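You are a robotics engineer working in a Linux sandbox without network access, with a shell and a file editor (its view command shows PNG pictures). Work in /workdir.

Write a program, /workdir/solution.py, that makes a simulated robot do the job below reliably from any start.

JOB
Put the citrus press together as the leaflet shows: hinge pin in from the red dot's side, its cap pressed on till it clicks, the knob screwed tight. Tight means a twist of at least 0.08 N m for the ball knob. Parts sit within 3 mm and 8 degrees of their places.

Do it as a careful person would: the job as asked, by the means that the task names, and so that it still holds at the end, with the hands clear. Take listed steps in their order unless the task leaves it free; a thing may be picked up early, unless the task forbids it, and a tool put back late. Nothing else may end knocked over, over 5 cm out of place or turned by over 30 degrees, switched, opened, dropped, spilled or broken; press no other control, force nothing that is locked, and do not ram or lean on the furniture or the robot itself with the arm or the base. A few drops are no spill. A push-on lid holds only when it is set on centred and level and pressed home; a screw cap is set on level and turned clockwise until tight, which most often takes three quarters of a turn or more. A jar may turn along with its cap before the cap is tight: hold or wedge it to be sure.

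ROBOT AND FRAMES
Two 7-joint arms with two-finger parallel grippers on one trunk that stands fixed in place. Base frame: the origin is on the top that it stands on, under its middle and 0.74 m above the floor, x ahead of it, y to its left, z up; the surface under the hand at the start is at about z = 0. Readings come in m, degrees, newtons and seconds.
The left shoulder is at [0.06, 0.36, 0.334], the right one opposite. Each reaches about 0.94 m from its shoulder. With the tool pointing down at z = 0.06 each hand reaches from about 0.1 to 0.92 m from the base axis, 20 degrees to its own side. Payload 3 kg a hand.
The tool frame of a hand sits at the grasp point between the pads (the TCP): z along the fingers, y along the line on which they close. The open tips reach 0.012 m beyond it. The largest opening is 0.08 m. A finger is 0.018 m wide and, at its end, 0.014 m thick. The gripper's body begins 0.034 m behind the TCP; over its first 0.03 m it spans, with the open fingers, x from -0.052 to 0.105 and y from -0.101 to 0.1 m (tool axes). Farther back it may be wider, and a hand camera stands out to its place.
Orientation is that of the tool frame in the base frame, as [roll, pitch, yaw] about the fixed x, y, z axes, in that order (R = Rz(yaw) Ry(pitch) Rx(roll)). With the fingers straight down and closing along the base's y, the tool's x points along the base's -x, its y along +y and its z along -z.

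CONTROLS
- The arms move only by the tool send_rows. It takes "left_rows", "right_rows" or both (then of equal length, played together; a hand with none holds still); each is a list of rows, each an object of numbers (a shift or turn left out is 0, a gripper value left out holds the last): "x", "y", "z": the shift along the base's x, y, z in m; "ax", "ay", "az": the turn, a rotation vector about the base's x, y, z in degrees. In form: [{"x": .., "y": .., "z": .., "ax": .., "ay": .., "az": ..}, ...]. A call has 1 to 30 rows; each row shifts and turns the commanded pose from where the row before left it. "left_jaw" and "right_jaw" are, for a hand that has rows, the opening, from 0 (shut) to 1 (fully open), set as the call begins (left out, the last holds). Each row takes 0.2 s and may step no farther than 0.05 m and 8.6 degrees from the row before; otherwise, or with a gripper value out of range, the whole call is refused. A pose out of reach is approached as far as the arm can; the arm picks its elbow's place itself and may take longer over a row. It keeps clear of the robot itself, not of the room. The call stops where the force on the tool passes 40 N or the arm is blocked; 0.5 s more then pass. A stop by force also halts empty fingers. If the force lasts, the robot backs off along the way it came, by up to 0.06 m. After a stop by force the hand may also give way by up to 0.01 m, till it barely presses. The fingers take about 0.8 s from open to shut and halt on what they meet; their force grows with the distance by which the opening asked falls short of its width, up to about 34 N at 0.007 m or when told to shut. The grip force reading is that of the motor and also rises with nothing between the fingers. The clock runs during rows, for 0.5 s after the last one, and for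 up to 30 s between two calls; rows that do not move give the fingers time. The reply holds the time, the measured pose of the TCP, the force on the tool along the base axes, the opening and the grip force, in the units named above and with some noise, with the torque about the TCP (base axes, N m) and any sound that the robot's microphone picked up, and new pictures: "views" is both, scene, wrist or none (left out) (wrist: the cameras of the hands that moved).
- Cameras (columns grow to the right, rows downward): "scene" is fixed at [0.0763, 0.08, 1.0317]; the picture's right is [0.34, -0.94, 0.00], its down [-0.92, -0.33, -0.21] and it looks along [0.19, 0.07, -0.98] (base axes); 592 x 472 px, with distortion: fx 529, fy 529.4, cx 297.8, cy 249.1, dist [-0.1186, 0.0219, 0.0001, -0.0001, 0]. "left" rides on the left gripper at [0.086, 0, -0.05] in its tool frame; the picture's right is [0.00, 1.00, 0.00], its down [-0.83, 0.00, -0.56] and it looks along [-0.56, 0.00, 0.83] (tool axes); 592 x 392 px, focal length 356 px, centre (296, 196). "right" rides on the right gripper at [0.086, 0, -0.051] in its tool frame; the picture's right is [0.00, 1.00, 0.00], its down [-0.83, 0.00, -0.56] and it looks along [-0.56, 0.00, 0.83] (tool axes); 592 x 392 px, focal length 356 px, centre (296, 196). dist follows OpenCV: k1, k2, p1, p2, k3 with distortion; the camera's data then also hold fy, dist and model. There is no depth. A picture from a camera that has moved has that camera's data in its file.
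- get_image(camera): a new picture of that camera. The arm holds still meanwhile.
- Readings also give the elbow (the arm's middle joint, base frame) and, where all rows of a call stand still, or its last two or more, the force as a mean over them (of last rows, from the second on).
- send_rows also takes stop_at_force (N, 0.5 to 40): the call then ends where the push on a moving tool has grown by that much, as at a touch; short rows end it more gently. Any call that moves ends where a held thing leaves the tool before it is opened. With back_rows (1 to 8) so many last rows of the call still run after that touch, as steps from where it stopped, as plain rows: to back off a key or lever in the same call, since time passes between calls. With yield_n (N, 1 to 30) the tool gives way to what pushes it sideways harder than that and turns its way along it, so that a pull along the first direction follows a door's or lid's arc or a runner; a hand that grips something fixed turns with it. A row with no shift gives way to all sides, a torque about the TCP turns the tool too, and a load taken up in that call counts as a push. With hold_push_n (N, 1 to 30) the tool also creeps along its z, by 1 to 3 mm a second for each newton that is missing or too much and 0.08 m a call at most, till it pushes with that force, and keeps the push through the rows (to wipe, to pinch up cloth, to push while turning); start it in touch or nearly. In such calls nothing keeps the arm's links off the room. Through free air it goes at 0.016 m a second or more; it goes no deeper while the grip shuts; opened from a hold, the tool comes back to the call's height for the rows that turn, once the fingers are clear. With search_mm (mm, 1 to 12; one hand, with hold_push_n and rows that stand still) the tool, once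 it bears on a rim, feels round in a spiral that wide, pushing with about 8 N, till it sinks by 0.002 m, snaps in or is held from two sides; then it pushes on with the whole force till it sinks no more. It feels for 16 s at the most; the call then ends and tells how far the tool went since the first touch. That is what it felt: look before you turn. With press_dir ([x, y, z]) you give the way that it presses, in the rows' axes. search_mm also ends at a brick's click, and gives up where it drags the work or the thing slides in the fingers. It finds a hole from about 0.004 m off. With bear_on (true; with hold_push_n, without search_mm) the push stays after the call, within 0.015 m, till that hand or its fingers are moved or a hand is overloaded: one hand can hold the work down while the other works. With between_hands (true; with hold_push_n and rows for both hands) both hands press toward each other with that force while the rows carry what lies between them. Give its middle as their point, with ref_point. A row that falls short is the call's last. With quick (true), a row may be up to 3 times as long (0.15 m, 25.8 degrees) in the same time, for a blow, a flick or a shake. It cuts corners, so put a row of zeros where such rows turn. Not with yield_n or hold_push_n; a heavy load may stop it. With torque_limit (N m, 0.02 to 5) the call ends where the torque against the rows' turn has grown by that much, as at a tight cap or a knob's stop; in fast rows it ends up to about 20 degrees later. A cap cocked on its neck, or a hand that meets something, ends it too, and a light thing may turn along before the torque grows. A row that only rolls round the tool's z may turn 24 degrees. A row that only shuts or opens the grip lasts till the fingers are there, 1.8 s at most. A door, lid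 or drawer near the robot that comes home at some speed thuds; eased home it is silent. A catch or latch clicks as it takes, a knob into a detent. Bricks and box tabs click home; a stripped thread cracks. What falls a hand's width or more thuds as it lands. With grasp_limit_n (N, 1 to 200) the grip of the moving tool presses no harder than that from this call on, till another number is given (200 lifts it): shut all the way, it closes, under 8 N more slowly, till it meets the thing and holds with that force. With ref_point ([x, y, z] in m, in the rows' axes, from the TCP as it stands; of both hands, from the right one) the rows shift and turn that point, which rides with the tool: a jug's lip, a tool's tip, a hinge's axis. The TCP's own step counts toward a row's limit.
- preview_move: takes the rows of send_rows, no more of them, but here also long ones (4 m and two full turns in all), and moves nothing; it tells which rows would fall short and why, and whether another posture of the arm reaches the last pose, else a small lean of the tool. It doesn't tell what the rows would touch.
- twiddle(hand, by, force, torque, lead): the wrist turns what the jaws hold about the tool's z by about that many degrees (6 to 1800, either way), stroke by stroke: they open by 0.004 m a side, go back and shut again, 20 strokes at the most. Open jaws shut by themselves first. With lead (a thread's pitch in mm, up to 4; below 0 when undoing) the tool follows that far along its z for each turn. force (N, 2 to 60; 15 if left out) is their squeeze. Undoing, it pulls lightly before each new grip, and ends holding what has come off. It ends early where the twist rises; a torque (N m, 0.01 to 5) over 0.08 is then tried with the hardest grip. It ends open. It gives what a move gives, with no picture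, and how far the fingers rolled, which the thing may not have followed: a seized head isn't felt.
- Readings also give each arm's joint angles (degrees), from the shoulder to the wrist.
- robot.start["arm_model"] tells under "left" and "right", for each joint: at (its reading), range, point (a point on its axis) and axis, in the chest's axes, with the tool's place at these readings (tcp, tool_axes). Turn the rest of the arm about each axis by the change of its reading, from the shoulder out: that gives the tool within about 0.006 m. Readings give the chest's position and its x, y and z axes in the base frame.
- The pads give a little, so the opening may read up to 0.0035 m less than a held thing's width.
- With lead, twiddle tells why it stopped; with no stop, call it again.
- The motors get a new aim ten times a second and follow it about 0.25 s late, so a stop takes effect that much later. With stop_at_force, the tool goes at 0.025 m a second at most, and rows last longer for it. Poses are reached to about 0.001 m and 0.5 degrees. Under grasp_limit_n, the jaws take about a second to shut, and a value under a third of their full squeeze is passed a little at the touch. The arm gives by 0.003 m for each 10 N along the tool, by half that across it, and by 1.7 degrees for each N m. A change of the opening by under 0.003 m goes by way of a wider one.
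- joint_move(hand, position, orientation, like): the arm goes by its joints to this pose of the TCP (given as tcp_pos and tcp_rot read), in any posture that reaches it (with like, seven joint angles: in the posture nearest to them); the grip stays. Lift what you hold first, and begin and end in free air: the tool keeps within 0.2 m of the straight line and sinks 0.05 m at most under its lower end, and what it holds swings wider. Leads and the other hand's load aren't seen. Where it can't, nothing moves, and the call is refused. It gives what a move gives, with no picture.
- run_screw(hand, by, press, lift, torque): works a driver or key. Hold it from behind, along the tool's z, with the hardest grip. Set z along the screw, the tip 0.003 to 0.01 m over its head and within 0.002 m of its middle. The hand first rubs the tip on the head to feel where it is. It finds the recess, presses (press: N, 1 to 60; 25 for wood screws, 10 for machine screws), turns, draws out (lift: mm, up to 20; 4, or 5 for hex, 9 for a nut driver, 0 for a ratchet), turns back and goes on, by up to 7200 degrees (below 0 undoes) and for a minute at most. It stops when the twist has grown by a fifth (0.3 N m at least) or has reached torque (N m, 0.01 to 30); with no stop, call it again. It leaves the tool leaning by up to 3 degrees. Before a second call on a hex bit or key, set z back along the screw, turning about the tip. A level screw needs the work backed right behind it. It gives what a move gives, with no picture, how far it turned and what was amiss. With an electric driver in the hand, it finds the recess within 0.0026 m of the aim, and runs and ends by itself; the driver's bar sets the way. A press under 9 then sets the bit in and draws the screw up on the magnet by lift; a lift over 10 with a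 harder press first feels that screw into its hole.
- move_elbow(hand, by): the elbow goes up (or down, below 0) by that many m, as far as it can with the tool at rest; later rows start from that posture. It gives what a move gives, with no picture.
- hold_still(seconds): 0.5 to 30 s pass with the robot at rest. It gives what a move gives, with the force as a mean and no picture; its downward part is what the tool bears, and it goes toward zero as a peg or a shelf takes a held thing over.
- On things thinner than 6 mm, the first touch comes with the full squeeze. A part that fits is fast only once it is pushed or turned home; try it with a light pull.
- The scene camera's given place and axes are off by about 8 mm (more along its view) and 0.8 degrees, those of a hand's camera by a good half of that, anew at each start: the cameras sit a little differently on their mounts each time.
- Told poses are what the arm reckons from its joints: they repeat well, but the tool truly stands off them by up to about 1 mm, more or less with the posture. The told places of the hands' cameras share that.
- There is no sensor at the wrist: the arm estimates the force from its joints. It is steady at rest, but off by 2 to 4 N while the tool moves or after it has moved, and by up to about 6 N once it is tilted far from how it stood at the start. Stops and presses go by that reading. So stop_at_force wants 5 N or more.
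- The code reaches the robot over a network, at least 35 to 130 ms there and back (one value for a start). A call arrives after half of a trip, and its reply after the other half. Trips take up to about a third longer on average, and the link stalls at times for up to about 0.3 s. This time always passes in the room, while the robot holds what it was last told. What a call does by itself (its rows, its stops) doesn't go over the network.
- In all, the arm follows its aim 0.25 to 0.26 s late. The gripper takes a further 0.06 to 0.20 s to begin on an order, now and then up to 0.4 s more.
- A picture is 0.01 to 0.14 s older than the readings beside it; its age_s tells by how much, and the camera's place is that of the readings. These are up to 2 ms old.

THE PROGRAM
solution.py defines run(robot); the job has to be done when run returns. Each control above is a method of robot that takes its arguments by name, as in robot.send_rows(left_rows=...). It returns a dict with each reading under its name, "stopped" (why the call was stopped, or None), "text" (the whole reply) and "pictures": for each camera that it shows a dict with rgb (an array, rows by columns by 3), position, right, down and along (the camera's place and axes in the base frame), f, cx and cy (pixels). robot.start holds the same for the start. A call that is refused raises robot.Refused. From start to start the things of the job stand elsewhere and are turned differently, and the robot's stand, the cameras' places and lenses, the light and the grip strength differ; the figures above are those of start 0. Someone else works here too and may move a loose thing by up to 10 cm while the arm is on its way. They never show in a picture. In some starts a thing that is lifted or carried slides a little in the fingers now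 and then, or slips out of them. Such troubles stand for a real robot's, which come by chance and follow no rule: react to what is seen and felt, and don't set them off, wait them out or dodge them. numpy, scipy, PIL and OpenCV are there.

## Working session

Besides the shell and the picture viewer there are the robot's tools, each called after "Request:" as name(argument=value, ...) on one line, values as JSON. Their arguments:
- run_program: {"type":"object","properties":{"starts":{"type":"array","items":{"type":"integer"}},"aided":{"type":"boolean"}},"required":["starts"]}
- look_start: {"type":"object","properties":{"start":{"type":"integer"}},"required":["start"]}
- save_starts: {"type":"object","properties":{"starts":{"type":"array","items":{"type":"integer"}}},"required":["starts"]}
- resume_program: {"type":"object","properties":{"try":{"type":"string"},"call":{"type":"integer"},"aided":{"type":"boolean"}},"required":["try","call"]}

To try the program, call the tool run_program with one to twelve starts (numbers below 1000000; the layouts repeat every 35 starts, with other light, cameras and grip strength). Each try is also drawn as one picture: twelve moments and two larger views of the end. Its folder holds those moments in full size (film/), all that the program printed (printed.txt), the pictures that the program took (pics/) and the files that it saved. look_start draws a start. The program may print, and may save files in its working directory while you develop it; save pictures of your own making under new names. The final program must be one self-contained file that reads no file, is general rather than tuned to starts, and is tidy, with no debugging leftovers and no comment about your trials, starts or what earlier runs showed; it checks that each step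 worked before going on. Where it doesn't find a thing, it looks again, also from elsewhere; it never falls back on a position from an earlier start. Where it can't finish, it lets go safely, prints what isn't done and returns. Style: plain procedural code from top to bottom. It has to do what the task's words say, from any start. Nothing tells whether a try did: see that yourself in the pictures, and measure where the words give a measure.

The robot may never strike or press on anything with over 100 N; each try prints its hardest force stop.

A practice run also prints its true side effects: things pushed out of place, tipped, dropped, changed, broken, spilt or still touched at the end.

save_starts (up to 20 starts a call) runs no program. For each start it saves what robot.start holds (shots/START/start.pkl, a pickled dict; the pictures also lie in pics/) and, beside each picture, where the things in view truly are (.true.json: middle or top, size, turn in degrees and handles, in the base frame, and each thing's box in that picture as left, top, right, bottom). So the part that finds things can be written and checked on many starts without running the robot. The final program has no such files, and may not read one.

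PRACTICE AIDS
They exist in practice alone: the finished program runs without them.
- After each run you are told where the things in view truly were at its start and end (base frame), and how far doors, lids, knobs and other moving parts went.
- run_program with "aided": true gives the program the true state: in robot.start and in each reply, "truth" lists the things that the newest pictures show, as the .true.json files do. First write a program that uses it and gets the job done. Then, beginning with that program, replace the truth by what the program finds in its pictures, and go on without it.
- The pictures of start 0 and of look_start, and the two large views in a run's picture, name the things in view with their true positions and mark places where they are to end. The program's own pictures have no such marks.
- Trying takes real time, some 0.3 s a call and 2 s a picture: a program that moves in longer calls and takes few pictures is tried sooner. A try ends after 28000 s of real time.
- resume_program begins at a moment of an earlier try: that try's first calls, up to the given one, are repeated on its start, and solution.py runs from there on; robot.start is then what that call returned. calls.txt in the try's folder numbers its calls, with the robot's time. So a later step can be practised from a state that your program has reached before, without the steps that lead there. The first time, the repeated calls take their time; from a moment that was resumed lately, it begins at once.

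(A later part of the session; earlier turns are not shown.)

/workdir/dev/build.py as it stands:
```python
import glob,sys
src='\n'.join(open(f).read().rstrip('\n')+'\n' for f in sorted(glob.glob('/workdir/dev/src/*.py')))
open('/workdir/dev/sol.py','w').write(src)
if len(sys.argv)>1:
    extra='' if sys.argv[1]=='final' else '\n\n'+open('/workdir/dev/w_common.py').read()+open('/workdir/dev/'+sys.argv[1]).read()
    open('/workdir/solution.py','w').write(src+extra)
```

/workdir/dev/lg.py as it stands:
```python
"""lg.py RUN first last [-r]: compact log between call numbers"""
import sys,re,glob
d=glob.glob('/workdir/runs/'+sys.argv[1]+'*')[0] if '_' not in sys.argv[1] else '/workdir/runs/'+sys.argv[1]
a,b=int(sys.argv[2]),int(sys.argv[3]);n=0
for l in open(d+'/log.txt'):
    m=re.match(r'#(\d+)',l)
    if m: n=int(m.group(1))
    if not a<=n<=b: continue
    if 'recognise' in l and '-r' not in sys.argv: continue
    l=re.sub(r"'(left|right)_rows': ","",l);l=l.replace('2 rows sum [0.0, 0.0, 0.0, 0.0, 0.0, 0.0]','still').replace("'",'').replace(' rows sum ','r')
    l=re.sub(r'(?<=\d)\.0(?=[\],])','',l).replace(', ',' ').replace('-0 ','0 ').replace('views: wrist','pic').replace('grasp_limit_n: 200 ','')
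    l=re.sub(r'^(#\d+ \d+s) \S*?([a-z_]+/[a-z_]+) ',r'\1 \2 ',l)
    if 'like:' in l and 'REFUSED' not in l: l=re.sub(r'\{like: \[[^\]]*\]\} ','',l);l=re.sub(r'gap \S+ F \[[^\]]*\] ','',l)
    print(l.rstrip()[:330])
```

Request:
resume_program(try="045_start29", call=343)

```text
start 29: the program ran to its end; ended at 1060 s after 143 calls; force stops 0; side effects: none; picture: runs/046_start29/film.png
truly, at the start (base frame, m): green press stand middle [0.34, 0.118, 0.08], turned 90.0 degrees; juice cup middle [0.281, 0.381, 0.031], turned -99.0 degrees; juice funnel middle [0.396, 0.373, 0.016], turned 165.0 degrees; reamer cone middle [0.154, 0.033, 0.018], turned -152.0 degrees; press lever middle [0.311, 0.268, 0.031], turned -95.0 degrees; hinge pin middle [0.322, -0.043, 0.02], turned -89.0 degrees; pin cap middle [0.331, 0.008, 0.02], turned 57.0 degrees; ball knob middle [0.225, -0.059, 0.015], turned 3.0 degrees; citrus press leaflet middle [0.576, 0.168, 0.133], turned -90.0 degrees; pin rest middle [0.325, -0.025, 0.01], turned -101.0 degrees; hexagon drive nut middle [0.36, -0.25, 0.007], turned -80.0 degrees
truly, at the end (base frame, m): green press stand middle [0.251, 0.118, 0.08], turned 120.0 degrees; juice cup middle [0.264, 0.125, 0.043], turned 128.0 degrees; juice funnel middle [0.271, 0.115, 0.098], turned -60.0 degrees; reamer cone middle [0.264, 0.126, 0.121], turned 15.0 degrees; press lever middle [0.282, 0.135, 0.137], turned 120.0 degrees; hinge pin middle [0.204, 0.094, 0.149], turned 30.0 degrees; pin cap middle [0.217, 0.071, 0.149], turned -152.0 degrees; ball knob middle [0.354, 0.176, 0.171], turned 65.0 degrees; salt mill leaflet middle [0.574, -0.46, 0.133], turned -90.0 degrees; mill spindle middle [0.405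, -0.516, 0.027], turned -90.0 degrees
#486 resumed part done ['cup', 'funnel', 'reamer', 'lever', 'pin', 'cap', 'knob']
#486 real 591 s, cpu 29 s
```

```bash
cd /workdir/dev; python3 build.py w_full.py; cat ov.py
```

```text
"""ov.py RUN: overview of a run's log"""
import sys,re
for d in sys.argv[1:]:
  print('--',d)
  for l in open('/workdir/runs/%s/log.txt'%d):
    if re.match(r'==|PRINT|REFUSED|  >> (plan|shows|press|squeeze|inspect)',l) and 'None cpu' not in l: print(l.rstrip()[:170])
```

Request:
run_program(starts=[32,35,36,37,38,39,40,41,42,43,44,45])

```text
start 32: the program ran to its end; ended at 1226 s after 541 calls; force stops 0; side effects: none; picture: runs/047_start32/film.png
truly, at the start (base frame, m): green press stand middle [0.362, 0.124, 0.08], turned 84.0 degrees; juice cup middle [0.225, 0.363, 0.031], turned -160.0 degrees; juice funnel middle [0.362, 0.277, 0.016], turned -108.0 degrees; reamer cone middle [0.392, -0.035, 0.018], turned 29.0 degrees; press lever middle [0.153, 0.224, 0.031], turned -65.0 degrees; hinge pin middle [0.273, -0.069, 0.02], turned -91.0 degrees; pin cap middle [0.285, -0.018, 0.02], turned 55.0 degrees; ball knob middle [0.206, 0.036, 0.015], turned -137.0 degrees; citrus press leaflet middle [0.579, 0.107, 0.133], turned -90.0 degrees
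truly, at the end (base frame, m): green press stand middle [0.336, 0.123, 0.08], turned -93.0 degrees; juice cup middle [0.32, 0.123, 0.043], turned -17.0 degrees; juice funnel middle [0.321, 0.137, 0.098], turned 87.0 degrees; reamer cone middle [0.321, 0.123, 0.121], turned 57.0 degrees; press lever middle [0.301, 0.125, 0.137], turned -93.0 degrees; hinge pin middle [0.388, 0.118, 0.149], turned -60.0 degrees; pin cap middle [0.39, 0.144, 0.149], turned -6.0 degrees; ball knob middle [0.218, 0.129, 0.171], turned -108.0 degrees; salt mill leaflet middle [0.574, -0.46, 0.133], turned -90.0 degrees; mill spindle middle [0.405, -0.516, 0.027], turned -90.0 degrees
#91 ~hand has no room to mount the cup.
#541 The citrus press is put together.
#541 real 1908 s, cpu 223 s

start 35: the program ran to its end; ended at 2271 s after 1167 calls; force stops 0; side effects: none; picture: runs/047_start35/film.png
truly, at the start (base frame, m): green press stand middle [0.421, 0.113, 0.08], turned 90.0 degrees; juice cup middle [0.227, 0.379, 0.031], turned 144.0 degrees; juice funnel middle [0.22, 0.114, 0.016], turned 100.0 degrees; reamer cone middle [0.428, -0.009, 0.018], turned -164.0 degrees; press lever middle [0.375, 0.338, 0.031], turned 25.0 degrees; hinge pin middle [0.295, -0.073, 0.02], turned -64.0 degrees; pin cap middle [0.282, -0.023, 0.02], turned 82.0 degrees; ball knob middle [0.185, -0.04, 0.015], turned -127.0 degrees; citrus press leaflet middle [0.623, 0.084, 0.133], turned -89.0 degrees; hexagon drive nut middle [0.41, -0.25, 0.007], turned -80.0 degrees; pin rest middle [0.29, -0.055, 0.01], turned -75.0 degrees
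truly, at the end (base frame, m): green press stand middle [0.301, 0.173, 0.08], turned -29.0 degrees; juice funnel middle [0.282, 0.166, 0.098], turned 151.0 degrees; reamer cone middle [0.294, 0.16, 0.121], turned 166.0 degrees; press lever middle [0.456, 0.003, 0.019], turned 31.0 degrees; hinge pin middle [0.328, 0.218, 0.149], turned -119.0 degrees; pin cap middle [0.306, 0.23, 0.149], turned -119.0 degrees; ball knob middle [0.243, 0.069, 0.015], turned 112.0 degrees; mill spindle middle [0.455, -0.516, 0.027], turned -90.0 degrees
#170 ~lever is not where it was.
#295 ~cap is not where it was.
#412 ~knob is not in its place.
#466 ~fingers met something over the knob.
#564 ~knob is not in its place.
#618 ~left hand was stopped: stopped in row 12 (left hand): the held thing left the tool; the commanded pose is now
#723 ~knob is not in its place.
#869 ~knob cannot be found.
#1166 Giving up, since a step failed too often.
#1167 Not done: knob.
#1167 real 2752 s, cpu 284 s

start 36: the program ran to its end; ended at 1185 s after 525 calls; force stops 1, the hardest at 40 N; side effects: none; picture: runs/047_start36/film.png
truly, at the start (base frame, m): green press stand middle [0.399, 0.197, 0.08], turned -74.0 degrees; juice cup middle [0.184, 0.393, 0.031], turned 179.0 degrees; juice funnel middle [0.415, 0.34, 0.016], turned 95.0 degrees; reamer cone middle [0.217, 0.05, 0.018], turned -27.0 degrees; press lever middle [0.279, 0.391, 0.031], turned 9.0 degrees; hinge pin middle [0.364, -0.006, 0.02], turned -57.0 degrees; pin cap middle [0.345, 0.043, 0.02], turned 89.0 degrees; ball knob middle [0.261, 0.2, 0.015], turned 12.0 degrees; salt mill leaflet middle [0.624, -0.36, 0.133], turned -90.0 degrees; mill spindle middle [0.455, -0.416, 0.027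], turned -90.0 degrees; spindle rest middle [0.455, -0.457, 0.014], turned -90.0 degrees; brass band middle [0.43, -0.235, 0.004], turned -90.0 degrees; citrus press leaflet middle [0.622, 0.243, 0.133], turned -90.0 degrees; hexagon drive nut middle [0.41, -0.15, 0.007], turned -80.0 degrees; mill foot middle [0.34, -0.33, 0.015], turned -90.0 degrees; mill head middle [0.335, -0.435, 0.019], turned -90.0 degrees
truly, at the end (base frame, m): green press stand middle [0.399, 0.197, 0.08], turned -74.0 degrees; juice cup middle [0.384, 0.192, 0.043], turned 61.0 degrees; juice funnel middle [0.379, 0.204, 0.098], turned 106.0 degrees; reamer cone middle [0.384, 0.192, 0.121], turned -28.0 degrees; press lever middle [0.365, 0.186, 0.137], turned -73.0 degrees; hinge pin middle [0.45, 0.209, 0.149], turned 16.0 degrees; pin cap middle [0.442, 0.234, 0.149], turned 16.0 degrees; ball knob middle [0.286, 0.162, 0.171], turned -153.0 degrees
#55 ~right hand fell short.
#138 ~funnel is not where it was.
#393 ~fingers met something over the cap.
#506 ~knob stopped 4 mm from its place.
#525 The citrus press is put together.
#525 real 1882 s, cpu 230 s

start 37: the program ran to its end; ended at 1505 s after 597 calls; force stops 0; side effects: none; picture: runs/047_start37/film.png
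truly, at the start (base frame, m): green press stand middle [0.365, 0.42, 0.08], turned -107.0 degrees; juice cup middle [0.221, 0.41, 0.031], turned -139.0 degrees; juice funnel middle [0.316, 0.653, 0.016], turned 171.0 degrees; press lever middle [0.107, 0.651, 0.031], turned -67.0 degrees; hinge pin middle [0.309, 0.218, 0.02], turned -84.0 degrees; pin cap middle [0.314, 0.27, 0.02], turned 62.0 degrees; ball knob middle [0.122, 0.493, 0.015], turned 177.0 degrees; salt mill leaflet middle [0.574, -0.16, 0.133], turned -90.0 degrees; hexagon drive nut middle [0.36, 0.05, 0.007], turned -80.0 degrees; brass band middle [0.38, -0.035, 0.004], turned -90.0 degrees; pin rest middle [0.311, 0.236, 0.01], turned -96.0 degrees; citrus press leaflet middle [0.572, 0.438, 0.133], turned -89.0 degrees
truly, at the end (base frame, m): green press stand middle [0.365, 0.42, 0.08], turned -107.0 degrees; juice cup middle [0.221, 0.41, 0.031], turned -139.0 degrees; juice funnel middle [0.316, 0.653, 0.016], turned 171.0 degrees; press lever middle [0.107, 0.651, 0.031], turned -67.0 degrees; hinge pin middle [0.309, 0.218, 0.02], turned -84.0 degrees; pin cap middle [0.314, 0.27, 0.02], turned 62.0 degrees; ball knob middle [0.122, 0.493, 0.015], turned 177.0 degrees
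#24 ~stand is not where it was.
#595 Giving up, since a step failed too often.
#597 Not done: cup, funnel, reamer, lever, pin, cap, knob.
#597 real 2124 s, cpu 495 s

start 38: the program ran to its end; ended at 882 s after 387 calls; force stops 0; side effects: none; picture: runs/047_start38/film.png
truly, at the start (base frame, m): green press stand middle [0.312, 0.269, 0.08], turned 101.0 degrees; juice cup middle [0.19, 0.416, 0.031], turned -58.0 degrees; juice funnel middle [0.348, 0.484, 0.016], turned -18.0 degrees; reamer cone middle [0.16, 0.152, 0.018], turned -87.0 degrees; press lever middle [0.36, 0.385, 0.031], turned -90.0 degrees; hinge pin middle [0.319, 0.048, 0.02], turned -58.0 degrees; pin cap middle [0.3, 0.096, 0.02], turned 88.0 degrees; ball knob middle [0.477, 0.21, 0.015], turned 97.0 degrees; citrus press leaflet middle [0.624, 0.312, 0.133], turned -93.0 degrees; hexagon drive nut middle [0.41, -0.1, 0.007], turned -80.0 degrees; pin rest middle [0.312, 0.065, 0.01], turned -69.0 degrees; guide bush middle [0.32, -0.1, 0.009], turned -90.0 degrees; brass band middle [0.43, -0.185, 0.004], turned -90.0 degrees; burr ring middle [0.335, -0.18, 0.014], turned -55.0 degrees; salt mill leaflet middle [0.624, -0.31, 0.133], turned -90.0 degrees
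truly, at the end (base frame, m): green press stand middle [0.312, 0.269, 0.08], turned 101.0 degrees; juice cup middle [0.328, 0.272, 0.043], turned 162.0 degrees; juice funnel middle [0.33, 0.259, 0.098], turned -78.0 degrees; reamer cone middle [0.328, 0.272, 0.121], turned -123.0 degrees; press lever middle [0.348, 0.274, 0.137], turned 100.0 degrees; hinge pin middle [0.261, 0.261, 0.149], turned 11.0 degrees; pin cap middle [0.265, 0.236, 0.149], turned -174.0 degrees; ball knob middle [0.429, 0.288, 0.171], turned 94.0 degrees
#387 The citrus press is put together.
#387 real 1522 s, cpu 171 s

start 39: the program ran to its end; ended at 1643 s after 892 calls; force stops 0; side effects: none; picture: runs/047_start39/film.png
truly, at the start (base frame, m): green press stand middle [0.381, 0.451, 0.08], turned -86.0 degrees; juice cup middle [0.372, 0.721, 0.031], turned -9.0 degrees; juice funnel middle [0.416, 0.605, 0.016], turned 124.0 degrees; reamer cone middle [0.228, 0.374, 0.018], turned 130.0 degrees; press lever middle [0.179, 0.62, 0.031], turned 143.0 degrees; hinge pin middle [0.437, 0.22, 0.02], turned -71.0 degrees; pin cap middle [0.43, 0.272, 0.02], turned 75.0 degrees; ball knob middle [0.262, 0.271, 0.015], turned 125.0 degrees; salt mill leaflet middle [0.624, -0.11, 0.133], turned -90.0 degrees; citrus press leaflet middle [0.599, 0.469, 0.133], turned -90.0 degrees; brass band middle [0.43, 0.015, 0.004], turned -90.0 degrees; hexagon drive nut middle [0.41, 0.1, 0.007], turned -80.0 degrees; burr ring middle [0.335, 0.02, 0.014], turned -55.0 degrees; pin rest middle [0.435, 0.238, 0.01], turned -82.0 degrees; guide bush middle [0.32, 0.1, 0.009], turned -90.0 degrees; mill foot middle [0.34, -0.08, 0.015], turned -90.0 degrees
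truly, at the end (base frame, m): green press stand middle [0.353, 0.479, 0.08], turned -145.0 degrees; juice cup middle [0.344, 0.492, 0.043], turned -100.0 degrees; juice funnel middle [0.353, 0.499, 0.098], turned 36.0 degrees; reamer cone middle [0.342, 0.491, 0.121], turned -6.0 degrees; press lever middle [0.335, 0.505, 0.137], turned -145.0 degrees; hinge pin middle [0.228, 0.549, 0.006], turned -49.0 degrees; pin cap middle [0.43, 0.272, 0.02], turned 76.0 degrees; ball knob middle [0.262, 0.271, 0.015], turned 125.0 degrees
#89 ~funnel does not sit in the fingers as it should.
#265 ~pin is blocked.
#359 ~pin left the fingers.
#415 ~left arm was stopped: stopped (left hand): the held thing left the tool; the commanded pose is now the measur
#466 ~pin is blocked.
#474 ~left arm was stopped: stopped (left hand): the held thing left the tool; the commanded pose is now the measur
#531 ~pin is blocked.
#662 ~left hand was stopped: stopped in row 4 (left hand): the held thing left the tool; the commanded pose is now 
#725 ~left hand was stopped: stopped in row 5 (left hand): the held thing left the tool; the commanded pose is now 
#780 ~pin is blocked.
#794 Trying again, since joint_move was refused: it found no way there; nothing moved.
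#872 ~pin is blocked.
#872 Giving up, since a step failed too often.
#884 ~left hand was stopped: stopped in row 6 (left hand): the held thing left the tool; the commanded pose is now 
#889 Not done: lever, pin, cap, knob.
#889 real 2370 s, cpu 339 s

start 40: the program ran to its end; ended at 1456 s after 623 calls; force stops 4, the hardest at 40 N; side effects: none; picture: runs/047_start40/film.png
truly, at the start (base frame, m): green press stand middle [0.159, 0.153, 0.08], turned 92.0 degrees; juice cup middle [0.024, 0.19, 0.031], turned -62.0 degrees; juice funnel middle [0.379, 0.13, 0.016], turned -106.0 degrees; reamer cone middle [0.404, -0.04, 0.018], turned -86.0 degrees; press lever middle [0.314, 0.326, 0.031], turned 49.0 degrees; hinge pin middle [0.29, -0.034, 0.02], turned -107.0 degrees; pin cap middle [0.314, 0.012, 0.02], turned 39.0 degrees; ball knob middle [0.385, -0.2, 0.015], turned -77.0 degrees; citrus press leaflet middle [0.559, 0.202, 0.133], turned -89.0 degrees; pin rest middle [0.298, -0.018, 0.01], turned -118.0 degrees
truly, at the end (base frame, m): green press stand middle [0.277, 0.182, 0.08], turned 73.0 degrees; juice cup middle [0.292, 0.177, 0.043], turned 63.0 degrees; juice funnel middle [0.288, 0.164, 0.098], turned -106.0 degrees; reamer cone middle [0.292, 0.176, 0.121], turned -122.0 degrees; press lever middle [0.311, 0.171, 0.137], turned 74.0 degrees; hinge pin middle [0.227, 0.199, 0.149], turned -17.0 degrees; pin cap middle [0.22, 0.174, 0.149], turned 163.0 degrees; ball knob middle [0.391, 0.148, 0.171], turned -47.0 degrees; salt mill leaflet middle [0.574, -0.46, 0.133], turned -90.0 degrees; mill spindle middle [0.405, -0.516, 0.027], turned -90.0 degrees
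#26 ~stand is not where it was.
#305 ~right hand was stopped: stopped in row 2 (right hand): the force on the tool passed its limit at 40 N (the re
#335 ~right hand was stopped: stopped in row 3 (right hand): the force on the tool passed its limit at 40 N (the re
#357 ~right hand was stopped: stopped in row 5 (right hand): the force on the tool passed its limit at 40 N (the re
#378 ~right hand was stopped: stopped in row 3 (right hand): the force on the tool passed its limit at 40 N (the re
#623 The citrus press is put together.
#623 real 2121 s, cpu 272 s

start 41: the program ran to its end; ended at 1583 s after 876 calls; force stops 0; side effects: none; picture: runs/047_start41/film.png
truly, at the start (base frame, m): green press stand middle [0.234, 0.119, 0.08], turned -80.0 degrees; juice cup middle [0.223, 0.319, 0.031], turned 180.0 degrees; juice funnel middle [0.326, 0.368, 0.016], turned 173.0 degrees; reamer cone middle [0.375, 0.077, 0.018], turned -92.0 degrees; press lever middle [0.366, 0.258, 0.031], turned -95.0 degrees; hinge pin middle [0.336, -0.098, 0.02], turned -81.0 degrees; pin cap middle [0.338, -0.046, 0.02], turned 65.0 degrees; ball knob middle [0.393, 0.161, 0.015], turned -160.0 degrees; citrus press leaflet middle [0.592, 0.087, 0.133], turned -89.0 degrees; pin rest middle [0.337, -0.08, 0.01], turned -92.0 degrees
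truly, at the end (base frame, m): green press stand middle [0.234, 0.125, 0.08], turned -13.0 degrees; juice funnel middle [0.218, 0.112, 0.098], turned 167.0 degrees; reamer cone middle [0.231, 0.11, 0.121], turned -103.0 degrees; press lever middle [0.226, 0.095, 0.137], turned -13.0 degrees; hinge pin middle [0.36, 0.3, 0.006], turned 151.0 degrees; pin cap middle [0.338, -0.046, 0.02], turned 66.0 degrees; ball knob middle [0.393, 0.161, 0.015], turned -160.0 degrees; mill spindle middle [0.455, -0.516, 0.027], turned -90.0 degrees
#38 ~stand is not where it was.
#337 ~pin is blocked.
#874 Giving up, since a step failed too often.
#876 Not done: pin, cap, knob.
#876 real 2278 s, cpu 278 s

start 42: the program ran to its end; ended at 1103 s after 507 calls; force stops 0; side effects: none; picture: runs/047_start42/film.png
truly, at the start (base frame, m): green press stand middle [0.37, 0.081, 0.08], turned -93.0 degrees; juice cup middle [0.186, 0.336, 0.031], turned 91.0 degrees; juice funnel middle [0.349, 0.353, 0.016], turned 16.0 degrees; reamer cone middle [0.198, -0.067, 0.018], turned -114.0 degrees; press lever middle [0.303, 0.236, 0.031], turned -85.0 degrees; hinge pin middle [0.362, -0.091, 0.02], turned -90.0 degrees; ball knob middle [0.085, 0.182, 0.015], turned -47.0 degrees; salt mill leaflet middle [0.574, -0.46, 0.133], turned -90.0 degrees; brass band middle [0.38, -0.335, 0.004], turned -90.0 degrees; hexagon drive nut middle [0.36, -0.25, 0.007], turned -80.0 degrees; mill spindle middle [0.405, -0.516, 0.027], turned -90.0 degrees; spindle rest middle [0.405, -0.557, 0.014], turned -90.0 degrees; burr ring middle [0.285, -0.33, 0.014], turned -55.0 degrees; mill foot middle [0.29, -0.43, 0.015], turned -90.0 degrees; guide bush middle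 [0.27, -0.25, 0.009], turned -90.0 degrees; mill head middle [0.285, -0.535, 0.019], turned -90.0 degrees
truly, at the end (base frame, m): green press stand middle [0.37, 0.081, 0.08], turned -93.0 degrees; juice cup middle [0.354, 0.082, 0.043], turned 133.0 degrees; juice funnel middle [0.355, 0.095, 0.098], turned 87.0 degrees; reamer cone middle [0.354, 0.082, 0.121], turned -11.0 degrees; press lever middle [0.334, 0.083, 0.137], turned -93.0 degrees; ball knob middle [0.251, 0.087, 0.171], turned -81.0 degrees; salt mill leaflet middle [0.574, -0.46, 0.133], turned -90.0 degrees; mill spindle middle [0.405, -0.516, 0.027], turned -90.0 degrees
#25 ~stand is not where it was.
#89 ~right hand fell short.
#121 Trying again, since joint_move was refused: it found no way there; nothing moved.
#506 The citrus press is put together.
#506 real 1725 s, cpu 197 s

start 43: the program ran to its end; ended at 1039 s after 429 calls; force stops 0; side effects: none; picture: runs/047_start43/film.png
truly, at the start (base frame, m): green press stand middle [0.352, 0.082, 0.08], turned -89.0 degrees; juice cup middle [0.163, 0.239, 0.031], turned -3.0 degrees; juice funnel middle [0.389, 0.333, 0.016], turned -15.0 degrees; reamer cone middle [0.169, 0.133, 0.018], turned -107.0 degrees; press lever middle [0.339, 0.212, 0.031], turned 77.0 degrees; hinge pin middle [0.24, -0.085, 0.02], turned -92.0 degrees; pin cap middle [0.252, -0.034, 0.02], turned 54.0 degrees; ball knob middle [0.38, -0.058, 0.015], turned -158.0 degrees; citrus press leaflet middle [0.557, 0.045, 0.133], turned -89.0 degrees
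truly, at the end (base frame, m): green press stand middle [0.231, 0.083, 0.08], turned -89.0 degrees; juice funnel middle [0.216, 0.095, 0.098], turned 91.0 degrees; reamer cone middle [0.216, 0.082, 0.121], turned -59.0 degrees; press lever middle [0.196, 0.083, 0.137], turned -90.0 degrees; hinge pin middle [0.284, 0.082, 0.149], turned -178.0 degrees; pin cap middle [0.283, 0.107, 0.149], turned -2.0 degrees; ball knob middle [0.113, 0.083, 0.171], turned 173.0 degrees; salt mill leaflet middle [0.574, -0.46, 0.133], turned -90.0 degrees; mill spindle middle [0.405, -0.516, 0.027], turned -90.0 degrees
#429 The citrus press is put together.
#429 real 1794 s, cpu 245 s

start 44: the program ran to its end; ended at 1012 s after 417 calls; force stops 1, the hardest at 40 N; side effects: none; picture: runs/047_start44/film.png
truly, at the start (base frame, m): green press stand middle [0.426, 0.146, 0.08], turned -91.0 degrees; juice cup middle [0.178, 0.442, 0.031], turned 153.0 degrees; juice funnel middle [0.413, 0.357, 0.016], turned 8.0 degrees; reamer cone middle [0.262, 0.11, 0.018], turned -120.0 degrees; press lever middle [0.368, 0.259, 0.031], turned -93.0 degrees; hinge pin middle [0.46, -0.01, 0.02], turned -72.0 degrees; pin cap middle [0.454, 0.042, 0.02], turned 74.0 degrees; ball knob middle [0.221, -0.081, 0.015], turned -75.0 degrees; citrus press leaflet middle [0.624, 0.19, 0.133], turned -90.0 degrees; pin rest middle [0.458, 0.008, 0.01], turned -83.0 degrees; hexagon drive nut middle [0.41, -0.2, 0.007], turned -80.0 degrees; guide bush middle [0.32, -0.2, 0.009], turned -90.0 degrees
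truly, at the end (base frame, m): green press stand middle [0.426, 0.146, 0.08], turned -91.0 degrees; juice cup middle [0.41, 0.146, 0.043], turned 4.0 degrees; juice funnel middle [0.41, 0.159, 0.098], turned 89.0 degrees; reamer cone middle [0.41, 0.146, 0.121], turned -137.0 degrees; press lever middle [0.389, 0.147, 0.137], turned -91.0 degrees; hinge pin middle [0.478, 0.143, 0.149], turned -180.0 degrees; pin cap middle [0.478, 0.168, 0.149], turned -2.0 degrees; ball knob middle [0.306, 0.149, 0.171], turned -108.0 degrees
#242 ~right hand was stopped: stopped in row 6 (right hand): the held thing left the tool; the commanded pose is no
#273 ~fingers met something over the cap.
#363 ~left hand was stopped: stopped in row 6 (left hand): the held thing left the tool; the commanded pose is now 
#417 The citrus press is put together.
#417 real 1658 s, cpu 186 s

start 45: the program ran to its end; ended at 937 s after 413 calls; force stops 0; side effects: none; picture: runs/047_start45/film.png
truly, at the start (base frame, m): green press stand middle [0.346, 0.113, 0.08], turned -42.0 degrees; juice cup middle [0.196, 0.267, 0.031], turned 56.0 degrees; juice funnel middle [0.321, 0.325, 0.016], turned 78.0 degrees; reamer cone middle [0.165, 0.161, 0.018], turned 121.0 degrees; press lever middle [0.42, 0.323, 0.031], turned 175.0 degrees; hinge pin middle [0.297, -0.072, 0.02], turned -69.0 degrees; pin cap middle [0.288, -0.021, 0.02], turned 77.0 degrees; ball knob middle [0.384, -0.053, 0.015], turned -122.0 degrees; citrus press leaflet middle [0.584, 0.204, 0.133], turned -90.0 degrees; pin rest middle [0.294, -0.054, 0.01], turned -80.0 degrees
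truly, at the end (base frame, m): green press stand middle [0.347, 0.111, 0.08], turned -100.0 degrees; juice cup middle [0.331, 0.113, 0.043], turned -125.0 degrees; juice funnel middle [0.333, 0.126, 0.098], turned 80.0 degrees; reamer cone middle [0.33, 0.113, 0.121], turned 21.0 degrees; press lever middle [0.311, 0.116, 0.137], turned -99.0 degrees; hinge pin middle [0.398, 0.1, 0.149], turned -11.0 degrees; pin cap middle [0.402, 0.125, 0.149], turned 171.0 degrees; ball knob middle [0.23, 0.13, 0.171], turned -131.0 degrees; salt mill leaflet middle [0.574, -0.46, 0.133], turned -90.0 degrees; mill spindle middle [0.405, -0.516, 0.027], turned -90.0 degrees
#47 ~cup is not where it was.
#413 The citrus press is put together.
#413 real 1636 s, cpu 179 s
```

```bash
cd /workdir/dev; python3 lg.py 047_start37 0 48 -r | grep -v "swing/hop" | cut -c1-260 | head -60
```

```text
#1 2s back_out/move r {7r[0 0 90.3 0 0 0]} -> [584.4 50.7 360.1] gap 80.0 F [0 0.1 -0.3]
#5 9s look_down/look r {still pic} -> [261.7 -59.9 410.3] gap 80.0 F [1.6 0 -0.4]
#7 11s look_down/look r {still pic} -> [421.5 -170.5 410.4] gap 80.0 F [0 1 -1.3]
#13 23s look_down/look l {still pic} -> [421.2 199.5 410.1] gap 80.0 F [1.1 2.5 -1.3]
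#15 26s look_down/look l {still pic} -> [261.2 230.1 410.3] gap 80.0 F [1.1 1.3 -1.4]
#17 29s look_down/look l {still pic} -> [351.5 560 410] gap 80.0 F [0 2.8 -0.9]
  >> find_table [-460 746] cpu 0
  >> find_leaflets [[475 -150 0 0] [472 438 0 1]] cpu 16
  >> recognise stand 0.79 [362 426 0 -107] cpu 2
  >> recognise stand 0.54 [362 427 0 -106] cpu 2
  >> recognise stand 0.69 [363 427 0 -107] cpu 2
#20 56s look_from/look l {still pic} -> [372.9 396.5 233] gap 80.0 F [0.5 -0.5 0.6]
#22 59s look_from/look l {still pic} -> [350.7 425.8 235.1] gap 80.0 F [-1 1.3 -1]
#24 62s look_from/look l {still pic} -> [362.5 456.5 233] gap 80.0 F [0.1 1.7 -0.1]
   FIT0 calibrate {lens: [0.1 -0.68 2.81 -0.13 0.06 0.19] stand: [0.49 0.14 0 0 0 0.42]} {stand: 0.38 pad: 0.14 points: 813.34}
   FIT1 calibrate {lens: [3.12 0.39 6.74 0.04 0.15 0.01] stand: [1.85 0.4 0 0 0 0.39]} {stand: 0.26 pad: 0.26 points: 651.87}
PRINT Trying again since the stand is not where it was.
#28 69s look_down/look l {still pic} -> [261.2 -60.1 410.2] gap 80.0 F [-1.9 1.8 0.4]
#34 80s look_down/look r {still pic} -> [421.2 -169.7 410] gap 80.0 F [1.5 0 -1.2]
#40 92s look_down/look l {still pic} -> [421.1 199.8 410] gap 80.0 F [0.8 1.1 0]
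#42 94s look_down/look l {still pic} -> [261.2 229.9 410.3] gap 80.0 F [1.5 1.5 -1.2]
#44 98s look_down/look l {still pic} -> [351.3 560.2 410] gap 80.0 F [0.2 0.8 -0.4]
  >> find_table [-460 744] cpu 0
  >> find_leaflets [[475 -150 0 0] [472 438 0 1]] cpu 16
  >> recognise stand 0.79 [362 426 0 -107] cpu 2
  >> recognise stand 0.54 [362 427 0 -106] cpu 2
  >> recognise stand 0.69 [364 427 0 -107] cpu 2
#47 124s look_from/look l {still pic} -> [372.8 396.6 232.8] gap 80.0 F [-1.1 -0.3 -0.7]
```

```bash
cd /workdir; ls; cd dev; ls; wc -l src/*
```

```text
dev
pics
runs
shots
solution.py
start0
X1.pkl
X2.pkl
__pycache__
base.py
build.py
bundle.py
devtools.py
e1.py
e2.py
e3.py
e4.py
ed.py
explore.py
f1.txt
f2.txt
fake.py
fit0.py
fit1.py
kin.py
layouts.py
lg.py
m1.png
m2.png
mkres.sh
montage.py
o1.txt
o2.txt
offline.py
ov.py
refine.py
shapes.py
showfit.py
sol.py
src
st_2_0.pkl
st_32_0.pkl
st_5_0.pkl
st_7_0.pkl
t_all.py
t_arm.py
t_cal.py
t_cap.py
t_col.py
t_crop.py
t_cup.py
t_cup2.py
t_det.py
t_det2.py
t_dv.py
t_fing.py
t_fp.py
t_hand.py
t_hop.py
t_ins.py
t_k.py
t_kin.py
t_lay.py
t_leaf.py
t_lost.py
t_lug.py
t_map.py
t_names.py
t_near.py
t_pinf.py
t_reach.py
t_ref.py
t_ref1.py
t_ref2.py
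t_route.py
t_self.py
t_self2.py
t_self3.py
t_self4.py
t_self5.py
t_st.py
t_stable.py
t_sv.py
t_sv2.py
t_takes.py
t_why.py
vis.py
w_cap.py
w_cap2.py
w_cap3.py
w_cap4.py
w_cap5.py
w_cap6.py
w_common.py
w_drag.py
w_drop.py
w_full.py
w_knob.py
w_pin.py
w_probe.py
w_res.py
w_self.py
w_steps.py
w_survey.py
    70 src/a_head.py
   114 src/b_shapes.py
    89 src/c_kin.py
   250 src/d_plan.py
   430 src/e_grasps.py
   175 src/f_move.py
   190 src/g_fit.py
   171 src/h_see.py
   309 src/i_find.py
    65 src/i_lost.py
   271 src/j_steps.py
   107 src/z_run.py
  2241 total
```

```bash
cd /workdir/dev; cat src/a_head.py src/b_shapes.py
```

```text
"""Puts the citrus press together: cup, funnel, reamer, lever, hinge pin, pin cap, ball knob.

Lengths are in mm and angles in degrees; a pose is a 4 x 4 matrix. The stand's frame has x toward
the red dot, y toward the column and z up.
"""
import cv2
import numpy as np
from scipy.spatial.transform import Rotation

job = {}


class Trouble(Exception):
    """A step did not go as it should."""


# ---------------------------------------------------------------- poses

def pose(position=(0, 0, 0), axes=np.eye(3)):
    T = np.eye(4)
    T[:3, :3], T[:3, 3] = axes, position
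    return T


def shift(x=0, y=0, z=0):
    return pose((x, y, z))


def spin(x=0, y=0, z=0):
    return pose(axes=Rotation.from_rotvec([x, y, z], degrees=True).as_matrix())


def flat(x, y, yaw=0, z=0):
    return shift(x, y, z) @ spin(z=yaw)


def inv(T):
    return pose(-T[:3, 3] @ T[:3, :3], T[:3, :3].T)


def apply(T, points):
    return np.asarray(points, float) @ T[:3, :3].T + T[:3, 3]


def yaw_of(T):
    return np.degrees(np.arctan2(T[1, 0], T[0, 0]))


def upright(T):
    return flat(T[0, 3], T[1, 3], yaw_of(T))


def difference(A, B):
    """Shift and rotation vector, in the outer frame, that lead from A to B."""
    return B[:3, 3] - A[:3, 3], Rotation.from_matrix(B[:3, :3] @ A[:3, :3].T).as_rotvec(degrees=True)


def apart(A, B):
    return [np.linalg.norm(v) for v in difference(A, B)]


def between(A, B, share):
    step, turn = difference(A, B)
    return pose(A[:3, 3] + share * step, spin(*share * turn)[:3, :3] @ A[:3, :3])


def tool(position, heading=0, tilt=0):
    """Fingers down, camera toward the heading; a tilt leans the hand away from the camera's side."""
    return pose(position) @ spin(z=heading) @ spin(y=-tilt) @ spin(x=180)


# ---------------------------------------------------------------- shapes of the parts, for the cameras

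ALONG_X = (2, 0, 1)
ALONG_Y = (1, 2, 0)


def skin(rings):
    rings = np.array(rings, float)
    m, n = rings.shape[:2]
    a, b = [g.ravel() for g in np.meshgrid(np.arange(m - 1) * n, np.arange(n), indexing="ij")]
    c = (b + 1) % n
    faces = [np.column_stack([a + b, a + c, a + n + c]), np.column_stack([a + b, a + n + c, a + n + b])]
    return rings.reshape(-1, 3), np.vstack(faces)


def lathe(profile, sides=48, at=(0, 0, 0), axes=(0, 1, 2)):
    t = np.arange(sides) * 2 * np.pi / sides
    circle = np.column_stack([np.cos(t), np.sin(t)])
    points, faces = skin([level(circle * max(r, 0.01), z) for r, z in profile])
    return points[:, axes] + at, faces


def disc(radius, at, axes=(0, 1, 2)):
    return lathe([(0, -0.02), (radius, 0), (0, 0.02)], 24, at, axes)


def level(polygon, z):
    return np.column_stack([polygon, np.full(len(polygon), z)])


def prism(polygon, low, high, axes=(0, 1, 2)):
    polygon = np.array(polygon, float)
    core = polygon * 0.001 + polygon.mean(0) * 0.999
    points, faces = skin([level(core, low), level(polygon, low), level(polygon, high), level(core, high)])
    return points[:, axes], faces


def block(x0, x1, y0, y1, z0, z1):
    return prism([(x0, y0), (x1, y0), (x1, y1), (x0, y1)], z0, z1)


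def rounded(x0, x1, y0, y1, radii):
    corners = []
    for i, (x, y, sx, sy) in enumerate([(x1, y1, 1, 1), (x0, y1, -1, 1), (x0, y0, -1, -1), (x1, y0, 1, -1)]):
        r = radii[i]
        t = (i + np.linspace(0, 1, 5 if r else 1)) * np.pi / 2
        corners.append(np.column_stack([x + r * (np.cos(t) - sx), y + r * (np.sin(t) - sy)]))
    return np.vstack(corners)


def mesh(*pieces):
    """Joins pieces, and lists the edges that can show in a picture with the two faces at each."""
    points = np.vstack([p for p, _ in pieces])
    firsts = np.cumsum([0] + [len(p) for p, _ in pieces])
    faces = np.vstack([f + first for (_, f), first in zip(pieces, firsts)])
    normals = np.cross(points[faces[:, 1]] - points[faces[:, 0]], points[faces[:, 2]] - points[faces[:, 0]])
    normals /= np.linalg.norm(normals, axis=1, keepdims=True) + 1e-30
    edges = np.sort(np.vstack([faces[:, [0, 1]], faces[:, [1, 2]], faces[:, [2, 0]]]), 1)
    order = np.lexsort(edges.T)
    edges, owner = edges[order], order % len(faces)
    k = np.flatnonzero((edges[1:] == edges[:-1]).all(1))
    edges, sides = edges[k], np.column_stack([owner[k], owner[k + 1]])
    bend = (normals[sides[:, 0]] * normals[sides[:, 1]]).sum(1)
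    keep = (bend < 0.9999) & (np.linalg.norm(points[edges[:, 0]] - points[edges[:, 1]], axis=1) > 0.2)
    return dict(points=points, faces=faces, normals=normals, edges=edges[keep], sides=sides[keep],
                crease=bend[keep] < 0.8)


RING_Y, HINGE_Y, HINGE_Z, CHEEK_X = -16, 52, 149.2, 16.5
EYE_Y, EYE_Z, DOME_Y, STUD_Y = 88.1, 42.9, 20.4, -82.9
CHEEK = rounded(40, 64, 138, 160.2, [8.5, 4.3, 0, 0])
BALL = [(13.6 * np.cos(t), 15.9 + 13.6 * np.sin(t)) for t in np.radians(np.linspace(-34, 90, 11))]
PAD = rounded(-5.2, 12.2, -8.7, 8.7, [4.3, 0, 0, 4.3])
MESH = {
    "stand": mesh(prism(rounded(-54.9, 54.9, -75.9, 75.9, [27.8] * 4), 3.4, 9.7),
                  prism(rounded(-16.4, 16.4, 40.1, 64, [1.8] * 4), 12, 140.5),
                  prism(CHEEK, 8.55, CHEEK_X, ALONG_X), prism(CHEEK, -CHEEK_X, -8.55, ALONG_X),
                  lathe([(32.2, 92.2), (40, 92.2), (40, 99.5), (33.2, 99.5), (32.2, 98.5), (32.2, 92.21)],
                        at=(0, RING_Y, 0)),
                  block(-11.8, 11.8, 23, 41, 89.1, 98.7),
                  *[disc(r, (x, HINGE_Y, HINGE_Z), ALONG_X) for r, x in [(4.2, 16.53), (4.2, -8.52), (3.3, -16.53)]],
                  disc(5.4, (36, 52, 12.2)), disc(5.5, (16.8, 52, 128.5), ALONG_X)),
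    "cup": mesh(lathe([(0, 0), (25.8, 0), (28, 61.8), (25, 61.8), (22.9, 3.9), (0, 3.9)])),
    "funnel": mesh(lathe([(12.8, 0), (14, 0), (31.8, 9.8), (31.8, 18), (38, 18), (38, 32), (35.2, 32), (35.2, 21),
                          (29, 21), (29, 12.2), (12.81, 0.5), (12.8, 0.01)]),
                   block(37.5, 63.8, -6.9, 6.9, 22, 30.8)),
    "reamer": mesh(lathe([(0, 0), (34.6, 0), (34.6, 2.8), (20, 2.8), (20, 10), (18.8, 17), (15.1, 24), (9.2, 30),
                          (3.7, 34), (0, 36)])),
    "lever": mesh(block(-7.75, 7.75, -94, 83.4, 36.8, 49),
                  lathe([(0, -7.95), (7, -7.95), (7, 7.95), (0, 7.95)], 24, (0, EYE_Y, EYE_Z), ALONG_X),
                  lathe([(0, 0), (29, 0), (29, 14), (27.5, 21), (22.4, 28), (16, 35), (13, 37)], at=(0, DOME_Y, 0)),
                  lathe([(2.7, 49), (2.7, 62), (0, 62)], 16, (0, STUD_Y, 0))),
    "pin": mesh(lathe([(0, -26.9), (1.8, -26.9), (3, -25.2), (3, 15), (7.85, 15), (7.85, 25.4), (7.65, 26.2),
                       (7.05, 26.8), (6.25, 27), (0, 27)], 32, axes=ALONG_X)),
    "cap": mesh(lathe([(0, -6.9), (6.1, -6.9), (7, -6.66), (7.66, -6), (7.9, -5.1), (7.9, 7), (4.15, 7), (3.1, 6),
                       (3.1, -2), (0, -2)], 32, axes=ALONG_X)),
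    "knob": mesh(lathe([(0, 0), (9.3, 0), (9.3, 5.8)] + BALL, 32)),
    "rest": mesh(block(-55, 55, -25, 25, 0, 8)),
    "pad": mesh(prism(PAD, 0, 9.4, ALONG_Y)),
    "finger": mesh(block(-10, 10, -0.5, 15.5, -6.5, 12.5),
                   prism([(-0.5, -6.5), (9, -24), (28, -24), (15.5, -2)], -10.5, 10.5, ALONG_X),
                   block(-11.5, 11.5, 9, 28, -40, -24)),
}
PLACE = {
    "cup": flat(0, RING_Y, 0, 12.1),
    "funnel": flat(0, RING_Y, 180, 81.8),
    "reamer": flat(0, RING_Y, 0, 102.8),
    "lever": shift(0, HINGE_Y - EYE_Y, HINGE_Z - EYE_Z),
    "pin": shift(CHEEK_X - 15, HINGE_Y, HINGE_Z),
    "cap": shift(-CHEEK_X - 7.3, HINGE_Y, HINGE_Z),
    "knob": shift(0, HINGE_Y - EYE_Y + STUD_Y, HINGE_Z + 6),
}
```

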